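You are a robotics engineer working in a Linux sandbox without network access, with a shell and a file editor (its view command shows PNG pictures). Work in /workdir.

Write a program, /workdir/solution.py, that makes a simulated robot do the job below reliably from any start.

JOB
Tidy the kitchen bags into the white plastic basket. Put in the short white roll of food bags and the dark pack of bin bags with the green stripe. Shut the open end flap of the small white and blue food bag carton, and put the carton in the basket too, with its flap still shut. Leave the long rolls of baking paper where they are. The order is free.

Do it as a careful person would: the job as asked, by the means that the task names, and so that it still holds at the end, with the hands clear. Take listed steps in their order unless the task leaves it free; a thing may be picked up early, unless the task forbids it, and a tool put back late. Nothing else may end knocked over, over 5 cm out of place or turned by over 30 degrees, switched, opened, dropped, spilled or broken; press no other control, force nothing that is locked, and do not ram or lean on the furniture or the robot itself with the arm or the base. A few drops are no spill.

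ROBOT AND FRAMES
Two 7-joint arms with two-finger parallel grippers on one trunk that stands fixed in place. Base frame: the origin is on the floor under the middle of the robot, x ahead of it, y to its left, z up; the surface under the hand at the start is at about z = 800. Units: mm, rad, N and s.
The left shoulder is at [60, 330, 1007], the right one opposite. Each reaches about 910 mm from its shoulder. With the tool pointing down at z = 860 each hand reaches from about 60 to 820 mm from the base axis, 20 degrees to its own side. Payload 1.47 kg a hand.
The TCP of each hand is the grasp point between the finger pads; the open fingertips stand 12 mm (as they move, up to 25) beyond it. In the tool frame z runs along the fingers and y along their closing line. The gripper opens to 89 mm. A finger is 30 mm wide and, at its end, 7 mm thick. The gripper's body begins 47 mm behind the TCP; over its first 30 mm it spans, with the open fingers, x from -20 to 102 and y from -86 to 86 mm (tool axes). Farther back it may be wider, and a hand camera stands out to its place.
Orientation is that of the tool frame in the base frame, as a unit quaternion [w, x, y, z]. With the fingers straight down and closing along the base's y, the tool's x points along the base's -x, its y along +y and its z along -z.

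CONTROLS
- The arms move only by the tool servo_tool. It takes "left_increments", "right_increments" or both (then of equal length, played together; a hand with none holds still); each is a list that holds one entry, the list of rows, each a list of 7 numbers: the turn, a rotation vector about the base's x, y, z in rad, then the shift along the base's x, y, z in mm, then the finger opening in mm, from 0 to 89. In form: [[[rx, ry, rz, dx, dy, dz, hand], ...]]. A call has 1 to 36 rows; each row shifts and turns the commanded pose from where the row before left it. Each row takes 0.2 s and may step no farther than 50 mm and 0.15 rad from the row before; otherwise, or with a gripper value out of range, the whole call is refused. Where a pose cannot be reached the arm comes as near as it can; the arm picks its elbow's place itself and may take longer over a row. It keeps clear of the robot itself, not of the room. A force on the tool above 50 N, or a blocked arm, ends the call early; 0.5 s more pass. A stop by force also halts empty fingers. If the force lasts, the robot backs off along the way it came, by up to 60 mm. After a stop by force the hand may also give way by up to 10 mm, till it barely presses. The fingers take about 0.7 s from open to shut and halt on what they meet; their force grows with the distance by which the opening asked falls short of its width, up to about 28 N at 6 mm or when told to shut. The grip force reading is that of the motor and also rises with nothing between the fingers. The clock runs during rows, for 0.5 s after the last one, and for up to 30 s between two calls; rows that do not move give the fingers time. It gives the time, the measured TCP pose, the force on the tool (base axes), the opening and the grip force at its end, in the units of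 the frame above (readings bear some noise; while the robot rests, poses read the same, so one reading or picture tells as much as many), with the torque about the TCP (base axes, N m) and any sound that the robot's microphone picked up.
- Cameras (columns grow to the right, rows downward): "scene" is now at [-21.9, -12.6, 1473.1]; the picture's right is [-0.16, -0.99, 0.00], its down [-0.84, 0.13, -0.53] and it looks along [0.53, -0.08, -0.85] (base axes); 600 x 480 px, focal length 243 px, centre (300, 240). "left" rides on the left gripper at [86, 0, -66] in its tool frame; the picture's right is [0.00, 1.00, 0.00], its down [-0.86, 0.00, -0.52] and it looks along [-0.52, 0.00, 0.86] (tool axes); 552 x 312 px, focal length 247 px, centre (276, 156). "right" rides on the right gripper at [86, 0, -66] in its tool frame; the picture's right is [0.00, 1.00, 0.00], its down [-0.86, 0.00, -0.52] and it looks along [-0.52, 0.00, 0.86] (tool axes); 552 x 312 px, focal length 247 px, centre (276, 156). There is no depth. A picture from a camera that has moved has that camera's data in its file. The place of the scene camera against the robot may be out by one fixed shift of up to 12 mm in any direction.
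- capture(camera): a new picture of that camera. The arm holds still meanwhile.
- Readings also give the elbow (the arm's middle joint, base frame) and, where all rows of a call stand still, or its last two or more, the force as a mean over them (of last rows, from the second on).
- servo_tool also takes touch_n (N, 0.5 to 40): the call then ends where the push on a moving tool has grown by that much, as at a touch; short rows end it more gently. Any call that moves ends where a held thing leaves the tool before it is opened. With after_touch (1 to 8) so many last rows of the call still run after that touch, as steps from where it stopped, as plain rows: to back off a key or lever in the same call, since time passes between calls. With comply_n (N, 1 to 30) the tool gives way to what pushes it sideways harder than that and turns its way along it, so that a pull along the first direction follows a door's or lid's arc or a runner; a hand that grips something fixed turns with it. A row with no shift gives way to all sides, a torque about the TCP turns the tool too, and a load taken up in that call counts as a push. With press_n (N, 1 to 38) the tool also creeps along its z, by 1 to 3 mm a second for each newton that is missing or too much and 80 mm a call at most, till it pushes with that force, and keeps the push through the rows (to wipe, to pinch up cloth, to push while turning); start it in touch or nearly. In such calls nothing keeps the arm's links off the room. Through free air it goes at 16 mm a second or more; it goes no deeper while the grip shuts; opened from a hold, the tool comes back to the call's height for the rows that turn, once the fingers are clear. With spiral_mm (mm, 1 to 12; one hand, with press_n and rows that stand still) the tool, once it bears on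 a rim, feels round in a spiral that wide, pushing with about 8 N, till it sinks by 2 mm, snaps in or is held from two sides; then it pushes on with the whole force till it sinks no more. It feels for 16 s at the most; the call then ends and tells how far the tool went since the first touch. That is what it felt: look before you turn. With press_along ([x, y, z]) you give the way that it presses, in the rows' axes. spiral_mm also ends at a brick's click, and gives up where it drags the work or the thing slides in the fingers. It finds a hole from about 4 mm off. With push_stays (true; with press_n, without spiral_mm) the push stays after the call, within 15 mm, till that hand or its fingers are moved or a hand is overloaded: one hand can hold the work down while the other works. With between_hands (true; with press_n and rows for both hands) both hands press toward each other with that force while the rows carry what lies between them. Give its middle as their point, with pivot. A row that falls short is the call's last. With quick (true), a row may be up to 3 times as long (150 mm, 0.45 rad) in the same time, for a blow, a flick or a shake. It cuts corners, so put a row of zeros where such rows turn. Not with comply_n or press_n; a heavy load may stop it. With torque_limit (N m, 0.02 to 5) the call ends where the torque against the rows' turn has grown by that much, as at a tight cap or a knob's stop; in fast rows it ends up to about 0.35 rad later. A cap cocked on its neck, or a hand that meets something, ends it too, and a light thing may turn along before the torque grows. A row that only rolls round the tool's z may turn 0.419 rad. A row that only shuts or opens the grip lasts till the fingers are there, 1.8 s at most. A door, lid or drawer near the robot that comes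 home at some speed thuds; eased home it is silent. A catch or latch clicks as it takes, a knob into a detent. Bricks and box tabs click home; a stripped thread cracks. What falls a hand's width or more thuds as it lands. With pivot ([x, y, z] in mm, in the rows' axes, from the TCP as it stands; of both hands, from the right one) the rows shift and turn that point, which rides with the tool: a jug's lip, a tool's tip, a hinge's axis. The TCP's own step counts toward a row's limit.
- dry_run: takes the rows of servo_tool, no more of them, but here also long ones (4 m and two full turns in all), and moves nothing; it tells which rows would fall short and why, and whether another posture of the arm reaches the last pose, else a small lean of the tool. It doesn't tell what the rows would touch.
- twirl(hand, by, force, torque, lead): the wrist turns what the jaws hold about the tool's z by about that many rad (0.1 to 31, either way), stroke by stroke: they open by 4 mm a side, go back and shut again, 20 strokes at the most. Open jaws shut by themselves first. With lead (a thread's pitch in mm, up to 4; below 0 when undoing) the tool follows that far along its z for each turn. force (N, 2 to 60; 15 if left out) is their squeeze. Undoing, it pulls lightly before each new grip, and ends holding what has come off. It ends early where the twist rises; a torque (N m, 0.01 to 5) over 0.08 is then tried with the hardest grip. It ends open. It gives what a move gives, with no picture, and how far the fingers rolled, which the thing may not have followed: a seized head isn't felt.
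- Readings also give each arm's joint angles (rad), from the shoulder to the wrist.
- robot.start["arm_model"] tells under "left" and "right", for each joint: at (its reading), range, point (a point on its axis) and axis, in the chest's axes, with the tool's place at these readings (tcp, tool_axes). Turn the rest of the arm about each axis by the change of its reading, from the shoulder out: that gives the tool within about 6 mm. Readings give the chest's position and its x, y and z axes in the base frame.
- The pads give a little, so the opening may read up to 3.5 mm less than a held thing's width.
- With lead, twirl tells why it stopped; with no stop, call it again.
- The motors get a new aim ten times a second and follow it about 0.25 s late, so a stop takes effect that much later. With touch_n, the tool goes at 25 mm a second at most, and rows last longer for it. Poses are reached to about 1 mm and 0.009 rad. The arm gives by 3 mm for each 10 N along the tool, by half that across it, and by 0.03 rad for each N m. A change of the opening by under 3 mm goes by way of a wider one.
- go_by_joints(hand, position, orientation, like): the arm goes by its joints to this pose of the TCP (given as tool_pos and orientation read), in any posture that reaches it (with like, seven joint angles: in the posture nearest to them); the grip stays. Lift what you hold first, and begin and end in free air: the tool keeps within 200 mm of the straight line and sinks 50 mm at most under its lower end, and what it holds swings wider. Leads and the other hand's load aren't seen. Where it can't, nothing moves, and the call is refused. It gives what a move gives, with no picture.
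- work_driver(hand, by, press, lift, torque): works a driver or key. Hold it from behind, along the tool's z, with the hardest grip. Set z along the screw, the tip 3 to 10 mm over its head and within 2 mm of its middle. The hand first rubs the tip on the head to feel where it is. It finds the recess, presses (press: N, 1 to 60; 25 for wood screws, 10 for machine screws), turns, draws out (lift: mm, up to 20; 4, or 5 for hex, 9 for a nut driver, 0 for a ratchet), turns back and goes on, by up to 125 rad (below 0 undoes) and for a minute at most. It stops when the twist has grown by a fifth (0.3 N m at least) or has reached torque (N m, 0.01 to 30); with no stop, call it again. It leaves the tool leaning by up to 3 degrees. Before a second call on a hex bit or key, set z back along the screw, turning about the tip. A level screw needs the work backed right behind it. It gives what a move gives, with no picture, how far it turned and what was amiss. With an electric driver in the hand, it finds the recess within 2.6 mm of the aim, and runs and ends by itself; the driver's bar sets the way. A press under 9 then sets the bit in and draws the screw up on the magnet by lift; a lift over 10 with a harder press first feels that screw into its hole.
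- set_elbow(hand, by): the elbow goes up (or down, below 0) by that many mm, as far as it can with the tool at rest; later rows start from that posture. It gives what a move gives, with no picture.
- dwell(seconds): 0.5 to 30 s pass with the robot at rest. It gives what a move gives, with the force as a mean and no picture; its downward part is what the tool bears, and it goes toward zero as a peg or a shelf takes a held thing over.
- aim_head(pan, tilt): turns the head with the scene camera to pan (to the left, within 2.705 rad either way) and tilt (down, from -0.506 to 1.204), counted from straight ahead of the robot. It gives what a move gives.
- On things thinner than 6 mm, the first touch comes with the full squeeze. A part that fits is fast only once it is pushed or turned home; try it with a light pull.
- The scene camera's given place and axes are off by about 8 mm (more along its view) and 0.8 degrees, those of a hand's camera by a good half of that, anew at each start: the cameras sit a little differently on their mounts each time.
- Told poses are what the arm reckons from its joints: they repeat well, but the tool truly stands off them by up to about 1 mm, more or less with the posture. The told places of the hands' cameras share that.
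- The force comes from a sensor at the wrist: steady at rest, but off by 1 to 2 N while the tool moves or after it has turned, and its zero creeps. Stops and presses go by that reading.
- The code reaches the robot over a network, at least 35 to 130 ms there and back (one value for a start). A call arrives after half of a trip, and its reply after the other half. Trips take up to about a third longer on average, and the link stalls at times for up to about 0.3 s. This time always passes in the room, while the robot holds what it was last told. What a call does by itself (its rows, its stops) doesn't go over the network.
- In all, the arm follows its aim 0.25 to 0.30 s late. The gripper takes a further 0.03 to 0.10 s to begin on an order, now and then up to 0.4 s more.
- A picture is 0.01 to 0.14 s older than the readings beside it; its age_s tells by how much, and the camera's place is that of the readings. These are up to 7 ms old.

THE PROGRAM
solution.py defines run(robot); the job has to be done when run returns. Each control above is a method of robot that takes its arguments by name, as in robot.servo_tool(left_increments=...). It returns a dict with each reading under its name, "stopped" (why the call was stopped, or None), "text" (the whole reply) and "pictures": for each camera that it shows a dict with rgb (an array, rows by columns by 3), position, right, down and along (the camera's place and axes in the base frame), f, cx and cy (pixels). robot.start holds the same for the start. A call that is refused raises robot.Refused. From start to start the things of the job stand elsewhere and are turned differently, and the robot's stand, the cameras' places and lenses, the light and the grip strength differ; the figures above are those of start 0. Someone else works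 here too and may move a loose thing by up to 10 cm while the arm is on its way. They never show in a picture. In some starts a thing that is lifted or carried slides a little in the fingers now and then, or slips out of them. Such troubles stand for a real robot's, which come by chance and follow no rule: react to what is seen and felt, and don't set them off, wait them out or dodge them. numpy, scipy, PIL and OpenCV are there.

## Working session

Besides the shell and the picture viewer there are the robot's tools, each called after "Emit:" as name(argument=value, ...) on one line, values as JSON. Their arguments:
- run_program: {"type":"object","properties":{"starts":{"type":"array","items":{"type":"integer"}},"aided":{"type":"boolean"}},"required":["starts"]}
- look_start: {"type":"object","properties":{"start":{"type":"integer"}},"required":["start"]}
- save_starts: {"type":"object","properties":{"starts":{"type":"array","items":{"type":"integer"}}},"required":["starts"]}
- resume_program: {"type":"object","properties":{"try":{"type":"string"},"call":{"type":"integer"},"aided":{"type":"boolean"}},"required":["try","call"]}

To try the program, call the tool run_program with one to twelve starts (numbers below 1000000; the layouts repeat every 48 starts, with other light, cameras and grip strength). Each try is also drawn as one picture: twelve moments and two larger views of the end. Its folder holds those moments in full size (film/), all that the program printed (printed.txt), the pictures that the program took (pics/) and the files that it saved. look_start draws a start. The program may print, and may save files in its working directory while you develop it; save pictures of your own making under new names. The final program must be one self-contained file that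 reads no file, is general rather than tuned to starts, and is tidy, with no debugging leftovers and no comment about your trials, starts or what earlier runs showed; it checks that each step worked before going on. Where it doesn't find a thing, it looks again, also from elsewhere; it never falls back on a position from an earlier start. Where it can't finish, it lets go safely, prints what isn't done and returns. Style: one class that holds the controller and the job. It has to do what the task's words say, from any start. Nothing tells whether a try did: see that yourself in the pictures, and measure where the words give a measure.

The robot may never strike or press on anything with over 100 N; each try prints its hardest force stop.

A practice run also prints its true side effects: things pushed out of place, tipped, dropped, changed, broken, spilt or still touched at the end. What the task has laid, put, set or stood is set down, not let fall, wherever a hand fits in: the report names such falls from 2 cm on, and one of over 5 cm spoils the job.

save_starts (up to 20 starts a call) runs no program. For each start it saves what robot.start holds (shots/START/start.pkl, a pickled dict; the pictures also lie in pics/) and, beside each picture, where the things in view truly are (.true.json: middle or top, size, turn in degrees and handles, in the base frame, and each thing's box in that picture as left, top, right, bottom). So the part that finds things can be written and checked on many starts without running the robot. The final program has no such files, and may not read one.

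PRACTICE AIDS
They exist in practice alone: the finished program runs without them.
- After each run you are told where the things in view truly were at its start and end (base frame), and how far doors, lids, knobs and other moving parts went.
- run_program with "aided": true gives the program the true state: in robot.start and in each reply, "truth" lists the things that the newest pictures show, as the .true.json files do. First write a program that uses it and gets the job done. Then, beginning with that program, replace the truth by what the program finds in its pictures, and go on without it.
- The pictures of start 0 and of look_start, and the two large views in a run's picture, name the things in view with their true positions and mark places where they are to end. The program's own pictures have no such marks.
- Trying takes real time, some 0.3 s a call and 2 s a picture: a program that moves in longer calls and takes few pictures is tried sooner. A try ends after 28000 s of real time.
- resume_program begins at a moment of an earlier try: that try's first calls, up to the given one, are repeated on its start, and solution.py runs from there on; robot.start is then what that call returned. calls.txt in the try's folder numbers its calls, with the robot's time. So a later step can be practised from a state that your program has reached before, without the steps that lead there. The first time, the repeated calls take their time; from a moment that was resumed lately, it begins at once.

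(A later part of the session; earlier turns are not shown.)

Emit:
run_program(starts=[45,46,48,49,50,51,52,53,54,55,58,60], aided=true)

```text
start 45: the program ran to its end; ended at 146 s after 79 calls; force stops 0; side effects: none; picture: runs/031_start45/film.png
truly, at the start (base frame, mm): food bag roll middle [500.0, -191.0, 820.0], turned 0.0 degrees; white basket top [726.0, -442.0, 804.0], turned -172.0 degrees; carton flap middle [536.0, 28.0, 857.0], turned to 99.2 degrees (shut 0.0, open 170.0); food bag carton middle [650.0, -11.0, 826.0], turned 161.0 degrees; roll of bin bags middle [438.0, -4.0, 826.0], turned 68.0 degrees; rear dust tab middle [557.0, -1.0, 827.0], turned to 0.0 degrees (shut 0.0, open 150.0)
truly, at the end (base frame, mm): food bag roll middle [624.0, -450.0, 825.0], turned -82.0 degrees; carton flap middle [669.0, -397.0, 828.0], turned to 0.0 degrees (shut 0.0, open 170.0); food bag carton middle [761.0, -384.0, 830.0], turned -172.0 degrees; roll of bin bags middle [780.0, -478.0, 830.0], turned 8.0 degrees
truly, parts that move: carton flap turns from 0 (shut) to 170 (open) degrees: 99.2 at the start, -0 to 99.2 on the way, 0 at the end; rear dust tab turns from 0 (shut) to 150 (open) degrees: 0 at the start, 0 to 0 on the way, 0 at the end; front dust tab turns from 0 (shut) to 150 (open) degrees: 0 at the start, 0 to 0 on the way, 0 at the end; end cupboard door turns from 0 (shut) to 108 (open) degrees: 0 at the start, 0 to 0 on the way, 0 at the end; second drawer slides from 0 (shut) to 595 (open) mm: 0 at the start, 0 to 0 on the way, 0 at the end; kitchen scale tare button slides from 0 (shut) to 2 (open) mm: -0 at the start, -0 to -0 on the way, -0 at the end

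start 46: the program ran to its end; ended at 214 s after 110 calls; force stops 0; side effects: none; picture: runs/031_start46/film.png
truly, at the start (base frame, mm): food bag roll middle [581.0, 177.0, 820.0], turned 137.0 degrees; white basket top [599.0, -298.0, 804.0], turned 70.0 degrees; carton flap middle [693.0, 113.0, 857.0], turned to 99.2 degrees (shut 0.0, open 170.0); food bag carton middle [813.0, 128.0, 826.0], turned -173.0 degrees; roll of bin bags middle [524.0, 308.0, 826.0], turned 4.0 degrees; white basket middle [599.0, -298.0, 857.0], turned 70.0 degrees; front dust tab middle [720.0, 138.0, 827.0], turned to 0.0 degrees (shut 0.0, open 150.0)
truly, at the end (base frame, mm): food bag roll middle [575.0, -398.0, 825.0], turned 161.0 degrees; white basket top [599.0, -298.0, 804.0], turned 70.0 degrees; carton flap middle [628.0, -368.0, 828.0], turned to 0.0 degrees (shut 0.0, open 170.0); food bag carton middle [659.0, -280.0, 830.0], turned -109.0 degrees; roll of bin bags middle [582.0, -252.0, 829.0], turned -110.0 degrees
truly, parts that move: carton flap turns from 0 (shut) to 170 (open) degrees: 99.2 at the start, -0 to 99.2 on the way, 0 at the end; front dust tab turns from 0 (shut) to 150 (open) degrees: 0 at the start, 0 to 0 on the way, 0 at the end; rear dust tab turns from 0 (shut) to 150 (open) degrees: 0 at the start, 0 to 0 on the way, 0 at the end; kitchen scale tare button slides from 0 (shut) to 2 (open) mm: -0 at the start, -0 to -0 on the way, -0 at the end; second drawer slides from 0 (shut) to 595 (open) mm: 0 at the start, 0 to 0 on the way, 0 at the end; third drawer slides from 0 (shut) to 595 (open) mm: 0 at the start, 0 to 0 on the way, 0 at the end; end cupboard door turns from 0 (shut) to 108 (open) degrees: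 0 at the start, 0 to 0 on the way, 0 at the end

start 48: the program ran to its end; ended at 647 s after 373 calls; force stops 0; side effects: carton broken; picture: runs/031_start48/film.png
truly, at the start (base frame, mm): food bag roll middle [429.0, 203.0, 820.0], turned -101.0 degrees; white basket top [599.0, -350.0, 804.0], turned 157.0 degrees; carton flap middle [692.0, 265.0, 857.0], turned to 99.2 degrees (shut 0.0, open 170.0); food bag carton middle [806.0, 226.0, 826.0], turned 161.0 degrees; roll of bin bags middle [240.0, 117.0, 826.0], turned 69.0 degrees; white basket middle [599.0, -350.0, 857.0], turned 157.0 degrees
truly, at the end (base frame, mm): food bag roll middle [509.0, -309.0, 825.0], turned -114.0 degrees; food bag carton middle [648.0, -334.0, 830.0], turned -24.0 degrees; roll of bin bags middle [610.0, -410.0, 830.0], turned 157.0 degrees
truly, parts that move: carton flap turns from 0 (shut) to 170 (open) degrees: 99.2 at the start, 0 to 99.2 on the way, 0 at the end; rear dust tab turns from 0 (shut) to 150 (open) degrees: 0 at the start, 0 to 1 on the way, 1 at the end; kitchen scale tare button slides from 0 (shut) to 2 (open) mm: -0 at the start, -0 to -0 on the way, -0 at the end; second drawer slides from 0 (shut) to 595 (open) mm: 0 at the start, 0 to 0 on the way, 0 at the end; third drawer slides from 0 (shut) to 595 (open) mm: 0 at the start, 0 to 0 on the way, 0 at the end; end cupboard door turns from 0 (shut) to 108 (open) degrees: 0 at the start, 0 to 0 on the way, 0 at the end; top drawer slides from 0 (shut) to 595 (open) mm: 0 at the start, 0 to 0 on the way, 0 at the end; front dust tab turns from 0 (shut) to 150 (open) degrees: 0 at the start, 0 to 0 on the way, 0 at the end
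Setback 58 the carton slipped from the fingers
Setback 101 the carton slipped from the fingers
Setback 121 the carton slipped from the fingers
Setback 141 the carton slipped from the fingers
Setback 161 the carton slipped from the fingers
Setback 201 the carton slipped from the fingers
Setback 238 the carton slipped from the fingers
Setback 263 the carton slipped from the fingers

start 49: the program ran to its end; ended at 225 s after 119 calls; force stops 0; side effects: none; picture: runs/031_start49/film.png
truly, at the start (base frame, mm): food bag roll middle [521.0, 11.0, 820.0], turned 180.0 degrees; white basket top [746.0, -354.0, 804.0], turned 2.0 degrees; carton flap middle [704.0, 273.0, 857.0], turned to 99.2 degrees (shut 0.0, open 170.0); food bag carton middle [767.0, 170.0, 826.0], turned 121.0 degrees; roll of bin bags middle [428.0, 326.0, 826.0], turned 115.0 degrees
truly, at the end (base frame, mm): food bag roll middle [665.0, -362.0, 825.0], turned 91.0 degrees; carton flap middle [693.0, -316.0, 828.0], turned to 0.0 degrees (shut 0.0, open 170.0); food bag carton middle [786.0, -314.0, 830.0], turned -179.0 degrees; roll of bin bags middle [789.0, -409.0, 830.0], turned 2.0 degrees
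truly, parts that move: carton flap turns from 0 (shut) to 170 (open) degrees: 99.2 at the start, -0 to 99.2 on the way, 0 at the end; rear dust tab turns from 0 (shut) to 150 (open) degrees: 0 at the start, 0 to 0 on the way, 0 at the end; second drawer slides from 0 (shut) to 595 (open) mm: 0 at the start, 0 to 0 on the way, 0 at the end; top drawer slides from 0 (shut) to 595 (open) mm: 0 at the start, 0 to 0 on the way, 0 at the end; kitchen scale tare button slides from 0 (shut) to 2 (open) mm: -0 at the start, -0 to -0 on the way, -0 at the end; front dust tab turns from 0 (shut) to 150 (open) degrees: 0 at the start, 0 to 0 on the way, 0 at the end
Setback 19 the food bag roll slipped from the fingers

start 50: the program ran to its end; ended at 186 s after 95 calls; force stops 0; side effects: none; picture: runs/031_start50/film.png
truly, at the start (base frame, mm): food bag roll middle [423.0, -22.0, 820.0], turned 58.0 degrees; white basket top [522.0, -380.0, 804.0], turned -178.0 degrees; carton flap middle [574.0, -99.0, 857.0], turned to 99.2 degrees (shut 0.0, open 170.0); food bag carton middle [569.0, 22.0, 826.0], turned -88.0 degrees; roll of bin bags middle [312.0, 202.0, 826.0], turned 33.0 degrees; front dust tab middle [552.0, -70.0, 827.0], turned to 0.0 degrees (shut 0.0, open 150.0); white basket middle [522.0, -380.0, 857.0], turned -178.0 degrees; unwrapped baking paper roll middle [665.0, 265.0, 825.0], turned 0.0 degrees
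truly, at the end (base frame, mm): food bag roll middle [432.0, -390.0, 825.0], turned -89.0 degrees; white basket top [522.0, -380.0, 804.0], turned -178.0 degrees; carton flap middle [662.0, -324.0, 828.0], turned to 0.0 degrees (shut 0.0, open 170.0); food bag carton middle [569.0, -330.0, 830.0], turned 3.0 degrees; roll of bin bags middle [565.0, -426.0, 830.0], turned -179.0 degrees
truly, parts that move: carton flap turns from 0 (shut) to 170 (open) degrees: 99.2 at the start, -0 to 99.2 on the way, 0 at the end; front dust tab turns from 0 (shut) to 150 (open) degrees: 0 at the start, 0 to 0 on the way, 0 at the end; top drawer slides from 0 (shut) to 595 (open) mm: 0 at the start, 0 to 0 on the way, 0 at the end; second drawer slides from 0 (shut) to 595 (open) mm: 0 at the start, 0 to 0 on the way, 0 at the end; end cupboard door turns from 0 (shut) to 108 (open) degrees: 0 at the start, 0 to 0 on the way, 0 at the end; kitchen scale tare button slides from 0 (shut) to 2 (open) mm: -0 at the start, -0 to -0 on the way, -0 at the end
Setback 56 the carton slipped from the fingers

start 51: the program ran to its end; ended at 156 s after 91 calls; force stops 0; side effects: none; picture: runs/031_start51/film.png
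truly, at the start (base frame, mm): food bag roll middle [550.0, 97.0, 820.0], turned -94.0 degrees; white basket top [541.0, -262.0, 804.0], turned -170.0 degrees; carton flap middle [733.0, 151.0, 857.0], turned to 99.2 degrees (shut 0.0, open 170.0); food bag carton middle [690.0, 38.0, 826.0], turned 69.0 degrees; roll of bin bags middle [269.0, 362.0, 826.0], turned 176.0 degrees; white basket middle [541.0, -262.0, 857.0], turned -170.0 degrees; unwrapped baking paper roll middle [665.0, 368.0, 825.0], turned 0.0 degrees
truly, at the end (base frame, mm): food bag roll middle [440.0, -281.0, 824.0], turned -79.0 degrees; white basket top [541.0, -262.0, 804.0], turned -170.0 degrees; carton flap middle [666.0, -197.0, 828.0], turned to 0.0 degrees (shut 0.0, open 170.0); food bag carton middle [575.0, -215.0, 830.0], turned 11.0 degrees; roll of bin bags middle [591.0, -300.0, 830.0], turned 11.0 degrees
truly, parts that move: carton flap turns from 0 (shut) to 170 (open) degrees: 99.2 at the start, -0 to 99.2 on the way, 0 at the end; rear dust tab turns from 0 (shut) to 150 (open) degrees: 0 at the start, 0 to 0 on the way, 0 at the end; kitchen scale tare button slides from 0 (shut) to 2 (open) mm: -0 at the start, -0 to -0 on the way, -0 at the end; second drawer slides from 0 (shut) to 595 (open) mm: 0 at the start, 0 to 0 on the way, 0 at the end; end cupboard door turns from 0 (shut) to 108 (open) degrees: 0 at the start, 0 to 0 on the way, 0 at the end

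start 52: the program ran to its end; ended at 271 s after 141 calls; force stops 0; side effects: none; picture: runs/031_start52/film.png
truly, at the start (base frame, mm): food bag roll middle [504.0, 89.0, 820.0], turned -92.0 degrees; white basket top [649.0, -407.0, 804.0], turned -7.0 degrees; carton flap middle [804.0, -106.0, 857.0], turned to 99.2 degrees (shut 0.0, open 170.0); food bag carton middle [716.0, -23.0, 826.0], turned -43.0 degrees; roll of bin bags middle [318.0, 169.0, 826.0], turned 89.0 degrees; white basket middle [649.0, -407.0, 857.0], turned -7.0 degrees
truly, at the end (base frame, mm): food bag roll middle [740.0, -427.0, 824.0], turned -98.0 degrees; white basket top [649.0, -407.0, 804.0], turned -7.0 degrees; carton flap middle [519.0, -426.0, 828.0], turned to 0.0 degrees (shut 0.0, open 170.0); food bag carton middle [611.0, -440.0, 830.0], turned 171.0 degrees; roll of bin bags middle [630.0, -353.0, 829.0], turned 172.0 degrees
truly, parts that move: carton flap turns from 0 (shut) to 170 (open) degrees: 99.2 at the start, -0 to 99.2 on the way, 0 at the end; second drawer slides from 0 (shut) to 595 (open) mm: 0 at the start, 0 to 0 on the way, 0 at the end; third drawer slides from 0 (shut) to 595 (open) mm: 0 at the start, 0 to 0 on the way, 0 at the end; kitchen scale tare button slides from 0 (shut) to 2 (open) mm: -0 at the start, -0 to -0 on the way, -0 at the end; top drawer slides from 0 (shut) to 595 (open) mm: 0 at the start, 0 to 0 on the way, 0 at the end
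Setback 41 the bin bag pack slipped from the fingers
Setback 88 the left hand cannot reach a pose
Setback 93 the carton slipped from the fingers

start 53: the program ran to its end; ended at 216 s after 117 calls; force stops 0; side effects: none; picture: runs/031_start53/film.png
truly, at the start (base frame, mm): food bag roll middle [520.0, -7.0, 820.0], turned 28.0 degrees; white basket top [586.0, -424.0, 804.0], turned 97.0 degrees; carton flap middle [650.0, 37.0, 857.0], turned to 99.2 degrees (shut 0.0, open 170.0); food bag carton middle [761.0, -11.0, 826.0], turned 157.0 degrees; roll of bin bags middle [381.0, 117.0, 826.0], turned -91.0 degrees; rear dust tab middle [669.0, 5.0, 827.0], turned to 0.0 degrees (shut 0.0, open 150.0)
truly, at the end (base frame, mm): food bag roll middle [574.0, -324.0, 825.0], turned 6.0 degrees; carton flap middle [623.0, -369.0, 828.0], turned to 0.0 degrees (shut 0.0, open 170.0); food bag carton middle [631.0, -461.0, 830.0], turned 95.0 degrees; roll of bin bags middle [541.0, -469.0, 830.0], turned 97.0 degrees
truly, parts that move: carton flap turns from 0 (shut) to 170 (open) degrees: 99.2 at the start, -0 to 99.2 on the way, 0 at the end; rear dust tab turns from 0 (shut) to 150 (open) degrees: 0 at the start, 0 to 0 on the way, 0 at the end; front dust tab turns from 0 (shut) to 150 (open) degrees: 0 at the start, 0 to 0 on the way, 0 at the end; second drawer slides from 0 (shut) to 595 (open) mm: 0 at the start, 0 to 0 on the way, 0 at the end; end cupboard door turns from 0 (shut) to 108 (open) degrees: 0 at the start, 0 to 0 on the way, 0 at the end; kitchen scale tare button slides from 0 (shut) to 2 (open) mm: -0 at the start, -0 to -0 on the way, -0 at the end; third drawer slides from 0 (shut) to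 595 (open) mm: 0 at the start, 0 to 0 on the way, 0 at the end; top drawer slides from 0 (shut) to 595 (open) mm: 0 at the start, 0 to 0 on the way, 0 at the end
Setback 37 the bin bag pack slipped from the fingers
Setback 56 the bin bag pack slipped from the fingers

start 54: the program ran to its end; ended at 225 s after 109 calls; force stops 0; side effects: none; picture: runs/031_start54/film.png
truly, at the start (base frame, mm): food bag roll middle [456.0, 38.0, 820.0], turned 10.0 degrees; white basket top [680.0, -335.0, 804.0], turned -165.0 degrees; carton flap middle [699.0, 31.0, 857.0], turned to 99.2 degrees (shut 0.0, open 170.0); food bag carton middle [802.0, 94.0, 826.0], turned -149.0 degrees; roll of bin bags middle [339.0, 260.0, 826.0], turned 170.0 degrees
truly, at the end (base frame, mm): food bag roll middle [597.0, -354.0, 825.0], turned 105.0 degrees; food bag carton middle [712.0, -272.0, 830.0], turned 16.0 degrees; roll of bin bags middle [726.0, -369.0, 830.0], turned -165.0 degrees
truly, parts that move: carton flap turns from 0 (shut) to 170 (open) degrees: 99.2 at the start, -0 to 99.2 on the way, 0 at the end; rear dust tab turns from 0 (shut) to 150 (open) degrees: 0 at the start, 0 to 0 on the way, 0 at the end; front dust tab turns from 0 (shut) to 150 (open) degrees: 0 at the start, 0 to 0 on the way, 0 at the end; second drawer slides from 0 (shut) to 595 (open) mm: 0 at the start, 0 to 0 on the way, 0 at the end; third drawer slides from 0 (shut) to 595 (open) mm: 0 at the start, 0 to 0 on the way, 0 at the end; kitchen scale tare button slides from 0 (shut) to 2 (open) mm: -0 at the start, -0 to -0 on the way, -0 at the end

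start 55: the program ran to its end; ended at 320 s after 171 calls; force stops 0; side effects: none; picture: runs/031_start55/film.png
truly, at the start (base frame, mm): food bag roll middle [489.0, 28.0, 820.0], turned 84.0 degrees; white basket top [630.0, -408.0, 804.0], turned -125.0 degrees; carton flap middle [780.0, -120.0, 857.0], turned to 99.2 degrees (shut 0.0, open 170.0); food bag carton middle [865.0, -34.0, 826.0], turned -135.0 degrees; roll of bin bags middle [421.0, 350.0, 826.0], turned 67.0 degrees; white basket middle [630.0, -408.0, 857.0], turned -125.0 degrees
truly, at the end (base frame, mm): food bag roll middle [589.0, -493.0, 824.0], turned 146.0 degrees; carton flap middle [576.0, -422.0, 828.0], turned to 0.0 degrees (shut 0.0, open 170.0); food bag carton middle [629.0, -345.0, 830.0], turned -124.0 degrees; roll of bin bags middle [704.0, -400.0, 830.0], turned 56.0 degrees
truly, parts that move: carton flap turns from 0 (shut) to 170 (open) degrees: 99.2 at the start, -0 to 99.2 on the way, 0 at the end; front dust tab turns from 0 (shut) to 150 (open) degrees: 0 at the start, 0 to 0 on the way, 0 at the end; second drawer slides from 0 (shut) to 595 (open) mm: 0 at the start, 0 to 0 on the way, 0 at the end; kitchen scale tare button slides from 0 (shut) to 2 (open) mm: -0 at the start, -0 to -0 on the way, -0 at the end; top drawer slides from 0 (shut) to 595 (open) mm: 0 at the start, 0 to 0 on the way, 0 at the end; third drawer slides from 0 (shut) to 595 (open) mm: 0 at the start, 0 to 0 on the way, 0 at the end
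Setback 48 the bin bag pack slipped from the fingers
Setback 85 the carton slipped from the fingers
Setback 105 the carton slipped from the fingers
Setback 125 the carton slipped from the fingers

start 58: the program ran to its end; ended at 179 s after 84 calls; force stops 0; side effects: none; picture: runs/031_start58/film.png
truly, at the start (base frame, mm): food bag roll middle [397.0, 468.0, 820.0], turned -76.0 degrees; white basket top [624.0, 156.0, 804.0], turned -14.0 degrees; carton flap middle [828.0, 440.0, 857.0], turned to 99.2 degrees (shut 0.0, open 170.0); food bag carton middle [715.0, 482.0, 826.0], turned -20.0 degrees; roll of bin bags middle [250.0, 492.0, 826.0], turned 49.0 degrees
truly, at the end (base frame, mm): food bag roll middle [517.0, 181.0, 824.0], turned 76.0 degrees; white basket top [624.0, 156.0, 804.0], turned -14.0 degrees; carton flap middle [551.0, 122.0, 828.0], turned to 0.0 degrees (shut 0.0, open 170.0); food bag carton middle [642.0, 100.0, 830.0], turned 166.0 degrees; roll of bin bags middle [675.0, 195.0, 829.0], turned 166.0 degrees; ginger bag loop middle [406.0, -604.0, 998.0]; ginger bag knot middle [406.0, -604.0, 975.0], turned -90.0 degrees; small baking paper offcut middle [527.0, -697.0, 1101.0], its own corners [[400.0, -642.0, 1069.0], [419.0, -778.0, 1088.0], [656.0, -754.0, 1095.0], [641.0, -610.0, 1104.0]], 97% lying open; yellow ginger bag middle [406.0, -602.0, 890.0]
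truly, parts that move: carton flap turns from 0 (shut) to 170 (open) degrees: 99.2 at the start, -0 to 99.2 on the way, 0 at the end; end cupboard door turns from 0 (shut) to 108 (open) degrees: 0 at the start, 0 to 0 on the way, 0 at the end

start 60: the program ran to its end; ended at 185 s after 96 calls; force stops 0; side effects: none; picture: runs/031_start60/film.png
truly, at the start (base frame, mm): food bag roll middle [469.0, 91.0, 820.0], turned -174.0 degrees; white basket top [599.0, -316.0, 804.0], turned 158.0 degrees; carton flap middle [827.0, -8.0, 857.0], turned to 99.2 degrees (shut 0.0, open 170.0); food bag carton middle [856.0, 109.0, 826.0], turned -104.0 degrees; roll of bin bags middle [276.0, 396.0, 826.0], turned -33.0 degrees; white basket middle [599.0, -316.0, 857.0], turned 158.0 degrees
truly, at the end (base frame, mm): food bag roll middle [511.0, -278.0, 825.0], turned 68.0 degrees; white basket top [599.0, -316.0, 804.0], turned 158.0 degrees; carton flap middle [703.0, -416.0, 828.0], turned to 0.0 degrees (shut 0.0, open 170.0); food bag carton middle [617.0, -379.0, 830.0], turned -23.0 degrees; roll of bin bags middle [648.0, -305.0, 829.0], turned 155.0 degrees
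truly, parts that move: carton flap turns from 0 (shut) to 170 (open) degrees: 99.2 at the start, -0 to 99.2 on the way, 0 at the end; second drawer slides from 0 (shut) to 595 (open) mm: 0 at the start, 0 to 0 on the way, 0 at the end; third drawer slides from 0 (shut) to 595 (open) mm: 0 at the start, 0 to 0 on the way, 0 at the end; end cupboard door turns from 0 (shut) to 108 (open) degrees: 0 at the start, 0 to 0 on the way, 0 at the end; kitchen scale tare button slides from 0 (shut) to 2 (open) mm: -0 at the start, -0 to -0 on the way, -0 at the end
```

```bash
cd /workdir/dev; python3 sum.py 031; wc -l ../src/*.py
```

```text
031_start45 |R sdx1.0 arr0.73 |P c:pack@29(1.0 e-7,-7,-0) sdl3.4 arr0.84 |C c:carton@48(0.77 e-2,2,-0 [0,0,1]99) h <click@63> sdl-1.2 arr0.77 [ 79  146]cpu 17
031_start46 |R sdx1.5 arr0.71 |P sdl0.9 arr0.69 |C c:carton@50(0.9 e-8,3,-0 [0,0,1]82) > h sdl-0.1 |C NB@75[-4,-0] h-3,1,-1 <click@92> sdl0.7 arrNO |C arr0.21 [110  214]cpu 19
031_start48 |R sdx9.4 arr0.78 |P sdl2.9 arr1.08 |C 
   !58 the carton slipped from the fingers
   |C arrNO f:carton@69(0.99 e-10,6,-2 [0,0,1]65) c:carton@72(0.91 e-4,1,0 [0,0,1]82) > h sdl-1.4 |C c:carton@93(0.99 e6,-1,0 [0,0,1]82) 
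   !101 the carton slipped from the fingers
   |C arrNO f:carton@110(0.97 e-7,4,2 [0,0,1]65) c:carton@114(0.67 e-3,1,0 [0,0,1]48) 
   !121 the carton slipped from the fingers
   |C arrNO f:carton@130(0.89 e-3,3,1 [0,0,1]65) c:carton@134(0.68 e-3,1,-0 [0,0,1]48) 
   !141 the carton slipped from the fingers
   |C arrNO f:carton@150(0.71 e-7,4,0 [0,0,1]99) c:carton@154(0.69 e-4,1,0 [0,0,1]48) 
   !161 the carton slipped from the fingers
   |C arrNO f:carton@191(0.72 e5,-7,-0 [0,0,1]99) c:carton@194(0.69 e-4,1,-0 [0,0,1]48) 
   !201 the carton slipped from the fingers
   |C arrNO f:carton@210(0.71 e-4,2,-0 [0,0,1]99) c:carton@214(0.7 e-3,1,-1 [0,0,1]48) h2,0,3 <click@224> h2,0,3 > h2,0,3 
   !238 the carton slipped from the fingers
   |C arrNO f:carton@247(0.97 e-7,2,1 None0) c:carton@250(0.94 e-1,2,-180 [0,0,-1]80) c:carton@252(0.94 e-1,2,-180 [0,0,-1]80) h10,6,11 
   !263 the carton slipped from the fingers
   |C arrNO f:carton@274(0.98 e-8,6,1 None0) c:carton@278(0.96 e5,-1,0 [0,0,-1]80) c:carton@280(0.89 e5,-1,0 [0,0,1]48) c:carton@282(0.88 e6,-1,0 [0,0,1]48) STOP@286 <crack@287> h h2,0,3 > h2,0,3 sdl-0.9 |C c:carton@314(0.93 e2,0,-0 [0,0,-1]80) c:carton@316(0.87 e2,0,-0 [0,0,-1]80) h h > h sdl0.2 |C c:carton@348(0.88 e-0,-0,-0 None0) c:carton@350(0.93 e-6,-1,-0 None0SIDE) c:carton@352(0.88 e1,-1,-0 None0) c:carton@354(0.87 e0,-1,-0 None0) sdl0.8 arr0.93 [373  647]cpu 62
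031_start49 |R 
   !19 the food bag roll slipped from the fingers
   |R arrNO sdx0.1 arr0.92 |P sdl3.6 arr1.26 |C c:carton@71(0.92 e1,1,0 [0,0,1]82) > h sdl0.6 |C h <click@104> sdl3.8 arr0.81 [119  225]cpu 23
031_start50 |R sdx17.8 arr0.89 |P sdl7.5 arr1.10 |C 
   !56 the carton slipped from the fingers
   |C arrNO f:carton@64(1.0 e-7,-11,-0 [0,0,1]65) c:carton@68(0.99 e1,5,-0 [0,0,1]65) h <click@81> sdl-0.6 arr0.73 [ 95  185]cpu 22
031_start51 |R sdx0.9 arr0.89 |P sdl2.5 arr1.08 |C h <click@73> sdl-0.4 arr0.95 [ 91  156]cpu 16
031_start52 |R sdx4.9 arr0.89 |P c:pack@32(1.0 e-2,10,-2) 
   !41 the bin bag pack slipped from the fingers
   |P arrNO c:pack@52(0.97 e-18,10,-0) c:pack@54(0.98 e-13,8,0) sdl2.5 arr1.13 |C NB@74[1,-4] STOP@83 h12,-3,31 
   !88 the left hand cannot reach a pose
   |C > h12,-2,30 
   !93 the carton slipped from the fingers
   |C arrNO f:carton@104(1.0 e4,3,-1 [0,0,1]65) c:carton@107(0.8 e-4,7,-1 [0,0,1]65) NB@109[-4,7] c:carton@112(0.75 e-3,6,-1 [0,0,1]65) h <click@125> sdl3.5 arr0.98 [141  271]cpu 30
031_start53 |R sdx0.8 arr0.70 |P 
   !37 the bin bag pack slipped from the fingers
   |P arrNO 
   !56 the bin bag pack slipped from the fingers
   |P arrNO sdl1.8 arr0.55 |C h <click@101> sdl-0.8 arr1.16 [117  216]cpu 25
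031_start54 |R sdx0.2 arr0.95 |P NB@32[-57,30] c:pack@35(1.0 e-16,-1,0) sdl2.4 arr1.18 |C > h sdl0.1 |C h <click@95> sdl-2.6 arr0.95 [109  225]cpu 25
031_start55 |R c:basket@8(0.96 e8,-5,1) NB@13[-48,36] sdx7.7 c:basket@34(0.95 e8,-5,1) arr0.67 |P <thud@46> 
   !48 the bin bag pack slipped from the fingers
   |P c:basket@51(0.95 e8,-5,1) arrNO sdl2.3 c:basket@74(0.95 e8,-5,1) arr1.49 |C c:carton@76(0.97 e-5,-4,1 [0,0,1]82) > h 
   !85 the carton slipped from the fingers
   |C arrNO f:carton@93(1.0 e-5,19,-0 [0,0,1]65) c:carton@97(0.81 e-4,-6,0 [0,0,1]65) 
   !105 the carton slipped from the fingers
   |C c:basket@109(0.95 e8,-5,1) arrNO c:carton@117(0.91 e-5,-5,0 [0,0,1]30) 
   !125 the carton slipped from the fingers
   |C c:basket@129(0.95 e8,-5,0) arrNO f:carton@133(0.95 e1,20,0 [0,0,1]65) c:carton@138(0.77 e-2,-6,-180 [0,0,1]30) c:carton@140(0.73 e7,-2,0 [0,0,1]30) c:carton@142(0.68 e-7,2,0 [0,0,1]48) h <click@156> sdl12.3 c:basket@170(0.94 e8,-5,1) arr1.59 [171  320]cpu 39
031_start58 |R sdx1.2 arr0.55 |P NB@30[-61,33] sdl2.8 arr1.12 |C h <click@68> sdl1.5 arr0.51 [ 84  179]cpu 20
031_start60 |R sdx0.7 arr0.87 |P sdl1.8 arr0.90 |C draw STOP@56 h <click@80> sdl0.1 arr0.90 [ 96  185]cpu 19
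  100 ../src/a_head.py
  168 ../src/b_kin.py
  404 ../src/c_see.py
  366 ../src/d_plan.py
  487 ../src/e_job.py
 1525 total
```

```bash
cd /workdir; cat src/a_head.py src/b_kin.py
```

```text
"""Tidy the kitchen bags into the basket and shut the carton's flap on the way.

Things are found by fitting their known outlines to the pictures.  Grips, places in the basket and
arm postures are picked from candidates that are checked against a model of the hand and the arms.
Units are mm, rad and N; a pose is a 4 x 4 matrix in the base frame.
"""
from itertools import product
from types import SimpleNamespace as Record

import cv2
import numpy as np
from scipy.ndimage import distance_transform_edt, map_coordinates
from scipy.spatial.distance import cdist
from scipy.spatial.transform import Rotation

X, Y, Z = np.eye(3)
HANDS = ("left", "right")
SIDE = {"left": 1, "right": -1}
OTHER = {"left": "right", "right": "left"}

COUNTER = 800.0
ROLL, PACK, CARTON, BASKET, PAPER = "food bag roll", "bin bag pack", "carton", "basket", "baking paper"
SIZE = {ROLL: (158, 40, 40), PACK: (188, 52, 52), CARTON: (184, 64, 53),
        BASKET: (385, 275, 115), PAPER: (360, 51, 51)}
ITEMS = (ROLL, PACK, CARTON)
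ROUND = (ROLL, PACK, PAPER)
FLAP_OPEN = 99                                               # degrees, as the flap rests untouched
BASKET_FLOOR = COUNTER + 4
BASKET_RIM = COUNTER + SIZE[BASKET][2]
CARRY_HEIGHT = BASKET_RIM + 35                               # of the lowest point of the hand and its load
BASKET_INSIDE = np.array([[150.0, 98.0], [174.0, 119.0]])    # half sizes at the floor and at the rim


def unit(v):
    return np.asarray(v, float) / np.linalg.norm(v)


def wrap(angle, period=2 * np.pi):
    return (angle + period / 2) % period - period / 2


def shift(x=0.0, y=0.0, z=0.0):
    pose = np.eye(4)
    pose[:3, 3] = x, y, z
    return pose


def turn(axis, angle):
    x, y, z = axis
    k = np.array([[0, -z, y], [z, 0, -x], [-y, x, 0]])
    pose = np.eye(4)
    pose[:3, :3] += np.sin(angle) * k + (1 - np.cos(angle)) * (k @ k)
    return pose


def frame(point, z_axis, x_hint):
    """The pose at a point with the given z axis and its x axis nearest to the hint."""
    z = unit(z_axis)
    x = unit(x_hint - z * (z @ x_hint))
    pose = shift(*point)
    pose[:3, :3] = np.column_stack([x, np.cross(z, x), z])
    return pose


def apply(pose, points):
    """Points carried by a pose, or by each of a stack of poses."""
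    return points @ np.swapaxes(pose[..., :3, :3], -1, -2) + pose[..., None, :3, 3]


def gap(a, b):
    """The rotation vector and the shift that take pose a to pose b."""
    return Rotation.from_matrix(b[:3, :3] @ a[:3, :3].T).as_rotvec(), b[:3, 3] - a[:3, 3]


def heading(v):
    return np.arctan2(v[1], v[0])


def level(angle):
    return np.array([np.cos(angle), np.sin(angle), 0.0])


def grid(*ranges):
    return np.array(list(product(*ranges)), float)


def shortfall(room, wanted, scale):
    """A cost that grows where there is less room than wanted."""
    return (np.maximum(wanted - room, 0) / scale) ** 2


def corners(size):
    return grid((-0.5, 0.5), (-0.5, 0.5), (-0.5, 0.5)) * size


# Where a thing may lie in the basket, across it or along it, in the frame of its floor.
SLOTS = np.array([shift(x) @ turn(Z, np.pi / 2) for x in range(-120, 121, 8)]
                 + [shift(x, y) for x in range(-42, 43, 21) for y in range(-72, 73, 6)])
FLOOR_MAP = (156, 104)      # half sizes of the maps of the basket's floor, whose cells are 2 mm wide


class Tidier:
    """The controller and the job."""

    def __init__(self, robot):
        self.robot = robot
        self.state = dict(robot.start)
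        self.models = {hand: self.read_arm_model(hand) for hand in HANDS}
        self.opening = {hand: 89.0 for hand in HANDS}
        self.lens = {hand: self.read_lens(hand) for hand in HANDS}
        self.open_hand = self.hand_points(89)
        self.parked = {hand: self.arm_points(hand, self.inverse(hand, self.perch(hand))) for hand in HANDS}
        self.held = None                # the thing in a hand, with its pose in the tool frame
        self.flap = "open"              # "pushed" after a stroke, "shut" once heard to click or seen so
        self.things = {}                # what lies on the counter, by name
        self.first_poses = {}           # how each thing lay when it was first seen
        self.basket_sure = False        # whether the basket is known to stand where it was last seen
        self.slips = 0                  # how often the thing now being tidied has left the fingers
        self.misses = []                # where a closer look did not find a thing
        self.failed_grips = []
        self.brought_nearer = set()
        self.basket_view = None         # the tool pose for looking into the basket, in the basket's frame
        self.contents = {}              # the things in the basket, each as laid on its floor if it was
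        self.floor_looks = []           # the basket's floor when empty and after each thing came in
        self.floor_room = None          # over that floor, the distance from its contents

    # ---------------------------------------------------------------- the robot's shape

    def read_arm_model(self, hand):
        model = self.robot.start["arm_model"][hand]
        chest = shift(*self.state["chest position"])
        chest[:3, :3] = np.array(self.state["chest axes"]).T
        tool = shift(*model["tcp"])
        tool[:3, :3] = Rotation.from_matrix(np.array(model["tool_axes"]).T).as_matrix()
        return Record(at=np.array(model["at"]), limits=np.array(model["range"]), tool=chest @ tool,
                      points=apply(chest, np.array(model["point"])),
                      axes=np.array([chest[:3, :3] @ unit(axis) for axis in model["axis"]]))

    def read_lens(self, hand):
        """The pose of a hand's camera in its tool frame."""
        picture = self.robot.start["pictures"][hand]
        return Record(pose=np.linalg.inv(self.tool(hand)) @ frame(picture["position"], picture["along"], picture["right"]))

    def tool(self, hand):
        w, x, y, z = self.state[hand + "_orientation"]
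        pose = shift(*self.state[hand + "_tool_pos"])
        pose[:3, :3] = Rotation.from_quat([x, y, z, w]).as_matrix()
        return pose

    def joints(self, hand):
        return np.array(self.state[hand + "_joint angles"], float)

    def width(self, hand):
        return self.state[hand + "_grip_width"]

    def shoulder(self, hand):
        return self.models[hand].points[0]

    def forward(self, hand, joints):
        """The tool's pose at these joint angles, with a point on each joint's axis and the axes."""
        model = self.models[hand]
        pose, points, axes = np.eye(4), [], []
        for point, axis, angle in zip(model.points, model.axes, joints - model.at):
            points.append(pose[:3, :3] @ point + pose[:3, 3])
            axes.append(pose[:3, :3] @ axis)
            step = turn(axis, angle)
            step[:3, 3] = point - step[:3, :3] @ point
            pose = pose @ step
        return pose @ model.tool, np.array(points), np.array(axes)

    def arm_chain(self, hand, joints):
        """A line through the arm's links, from the foot of its column to the flange."""
        tool, points, axes = self.forward(hand, joints)
        upper, fore = unit(points[2] - points[1]), unit(points[4] - points[3])
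        out_upper, out_fore = axes[1] * SIDE[hand], axes[3] * SIDE[hand]
        back = [tool[:3, 3] - tool[:3, 2] * length for length in (262, 190)]
        return np.vstack([points[0] - Z * 230, points[0] - Z * 90, points[1] - out_upper * 40, points[1] + out_upper * 55,
                          points[1] + upper * 150, points[3] - out_fore * 15, points[3] + out_fore * 85,
                          points[3] + out_fore * 85 + fore * 150, points[3] + fore * 200, points[4], *back])

    @staticmethod
    def finger_tip(opening):
        """How far the fingertips stand beyond the TCP."""
        return np.interp(opening, (0, 40, 50, 72, 89), (26, 26, 25, 20, 13))

    def hand_parts(self, opening):
        """Corner points of the hand's convex parts in the tool frame: fingers, links, body, camera."""
        tip, pad = self.finger_tip(opening), opening / 2
        knuckle = [np.interp(opening, (0, 50, 72, 89), values) for values in ((51, 74, 82, 87), (-37, -50, -59, -67))]
        parts = []
        for side in (-1, 1):
            finger = [(pad, tip), (pad + 7, tip), (pad + 13, tip - 9), (pad + 14, tip - 42), (pad, tip - 42)]
            link = [(pad + 14, tip - 42), (pad, tip - 42), knuckle, (50, -85)]
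            for half, profile in ((15, finger), (11, link)):
                parts.append(np.array([(x, side * y, z) for x in (-half, half) for y, z in profile], float))
        parts.append(np.vstack([grid((-23, 23), (-52, 52), (-47,)), grid((-37, 37), (-45, 45), (-160,))]))
        parts.append(grid((-56, -30), (-18, 18), (-120, -80)))
        return parts

    def hand_points(self, opening):
        """Points over the whole hand with its camera and the wrist, in the tool frame."""
        camera = np.vstack([grid((72, 110), (-14, 14), (-98, -62)), [[55, 0, -108]]])
        wrist = np.array([[*level(k * np.pi / 4)[:2] * 48, z] for k in range(8) for z in (-170, -230)])
        parts = self.hand_parts(opening)
        middles = [(part[:, None] + part[None]).reshape(-1, 3) / 2 for part in parts[4:]]
        sides = [(part + np.roll(part, 1, 0))[1:] / 2 for part in parts[:4]]
        return np.unique(np.vstack(parts + middles + sides + [camera, wrist]), axis=0)

    def inverse(self, hand, pose, seed=None):
        """Joint angles for a pose with the elbow straight up and room to spare in each joint, or None."""
        model = self.models[hand]
        if self.stretch(hand, pose) > 660:
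            return None
        if seed is None:
            joints = np.array([0, 0.2, 0, 1.6, 0, 1.4, 0])
            joints[0] = heading(pose[:3, 3] - 200 * pose[:3, 2] - self.shoulder(hand)) * model.axes[0, 2]
            tool, _, axes = self.forward(hand, joints)
            twist = tool[:3, :3].T @ pose[:3, :3]
            joints[6] = np.arctan2(twist[1, 0] - twist[0, 1], twist[0, 0] + twist[1, 1]) * np.sign(axes[6] @ tool[:3, 2])
        else:
            joints = np.array(seed, float)
        free = [0, 1, 3, 4, 5, 6]
        for _ in range(25):
            tool, points, axes = self.forward(hand, joints)
            twist, offset = gap(tool, pose)
            error = np.append(offset / 300, twist)
            if np.linalg.norm(error) < 1e-3:
                joints[6] = wrap(joints[6]) if seed is None else joints[6]
                inside = (joints > model.limits[:, 0] + 0.12) & (joints < model.limits[:, 1] - 0.12)
                return joints if inside.all() and joints[3] > 0.72 and joints[5] > 0.1 and abs(joints[4]) < 2.2 else None
            slopes = np.vstack([np.cross(axes, tool[:3, 3] - points).T / 300, axes.T])[:, free]
            step = slopes.T @ np.linalg.solve(slopes @ slopes.T + 1e-4 * np.eye(6), error)
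            joints[free] += step * min(1.0, 0.5 / np.abs(step).max())
        return None

    def stretch(self, hand, poses):
        """About how far the wrist is from the shoulder at a pose or a stack of poses; 640 is the end."""
        axis = poses[..., :3, 2]
        wrist = poses[..., :3, 3] - 247 * axis - self.shoulder(hand)
        forearm = wrist / np.linalg.norm(wrist, axis=-1, keepdims=True) - 0.2 * Z
        sideways = forearm - axis * np.sum(forearm * axis, -1, keepdims=True)
        return np.linalg.norm(wrist - 76 * sideways / (np.linalg.norm(sideways, axis=-1, keepdims=True) + 1e-6), axis=-1)

    def strain(self, hand, poses):
        """A cost for poses near the outer or the inner end of the arm's reach."""
        stretch = self.stretch(hand, poses)
        return shortfall(642 - stretch, 35, 25) + shortfall(stretch - 110, 70, 50) + 1e3 * (stretch > 640)

    def last_posture(self, hand, poses):
        """The joint angles after going through these poses, clear of the other arm when parked; or None."""
        joints = None
        for pose in poses:
            joints = self.inverse(hand, pose, joints)
            if joints is None:
                break
            points = np.vstack([self.arm_points(hand, joints), apply(pose, self.open_hand)])
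            if cdist(points, self.parked[OTHER[hand]]).min() < 135:
                return None
        return joints

    def follows(self, hand, poses):
        return self.last_posture(hand, poses) is not None

    def arm_points(self, hand, joints):
        """Points inside an arm and its hand, each about 60 mm from the surface."""
        chain = np.vstack([self.arm_chain(hand, joints), apply(self.forward(hand, joints)[0], np.array([[25, 0, -70.0]]))])
        return np.vstack([np.linspace(a, b, 3) for a, b in zip(chain, chain[1:])])
```

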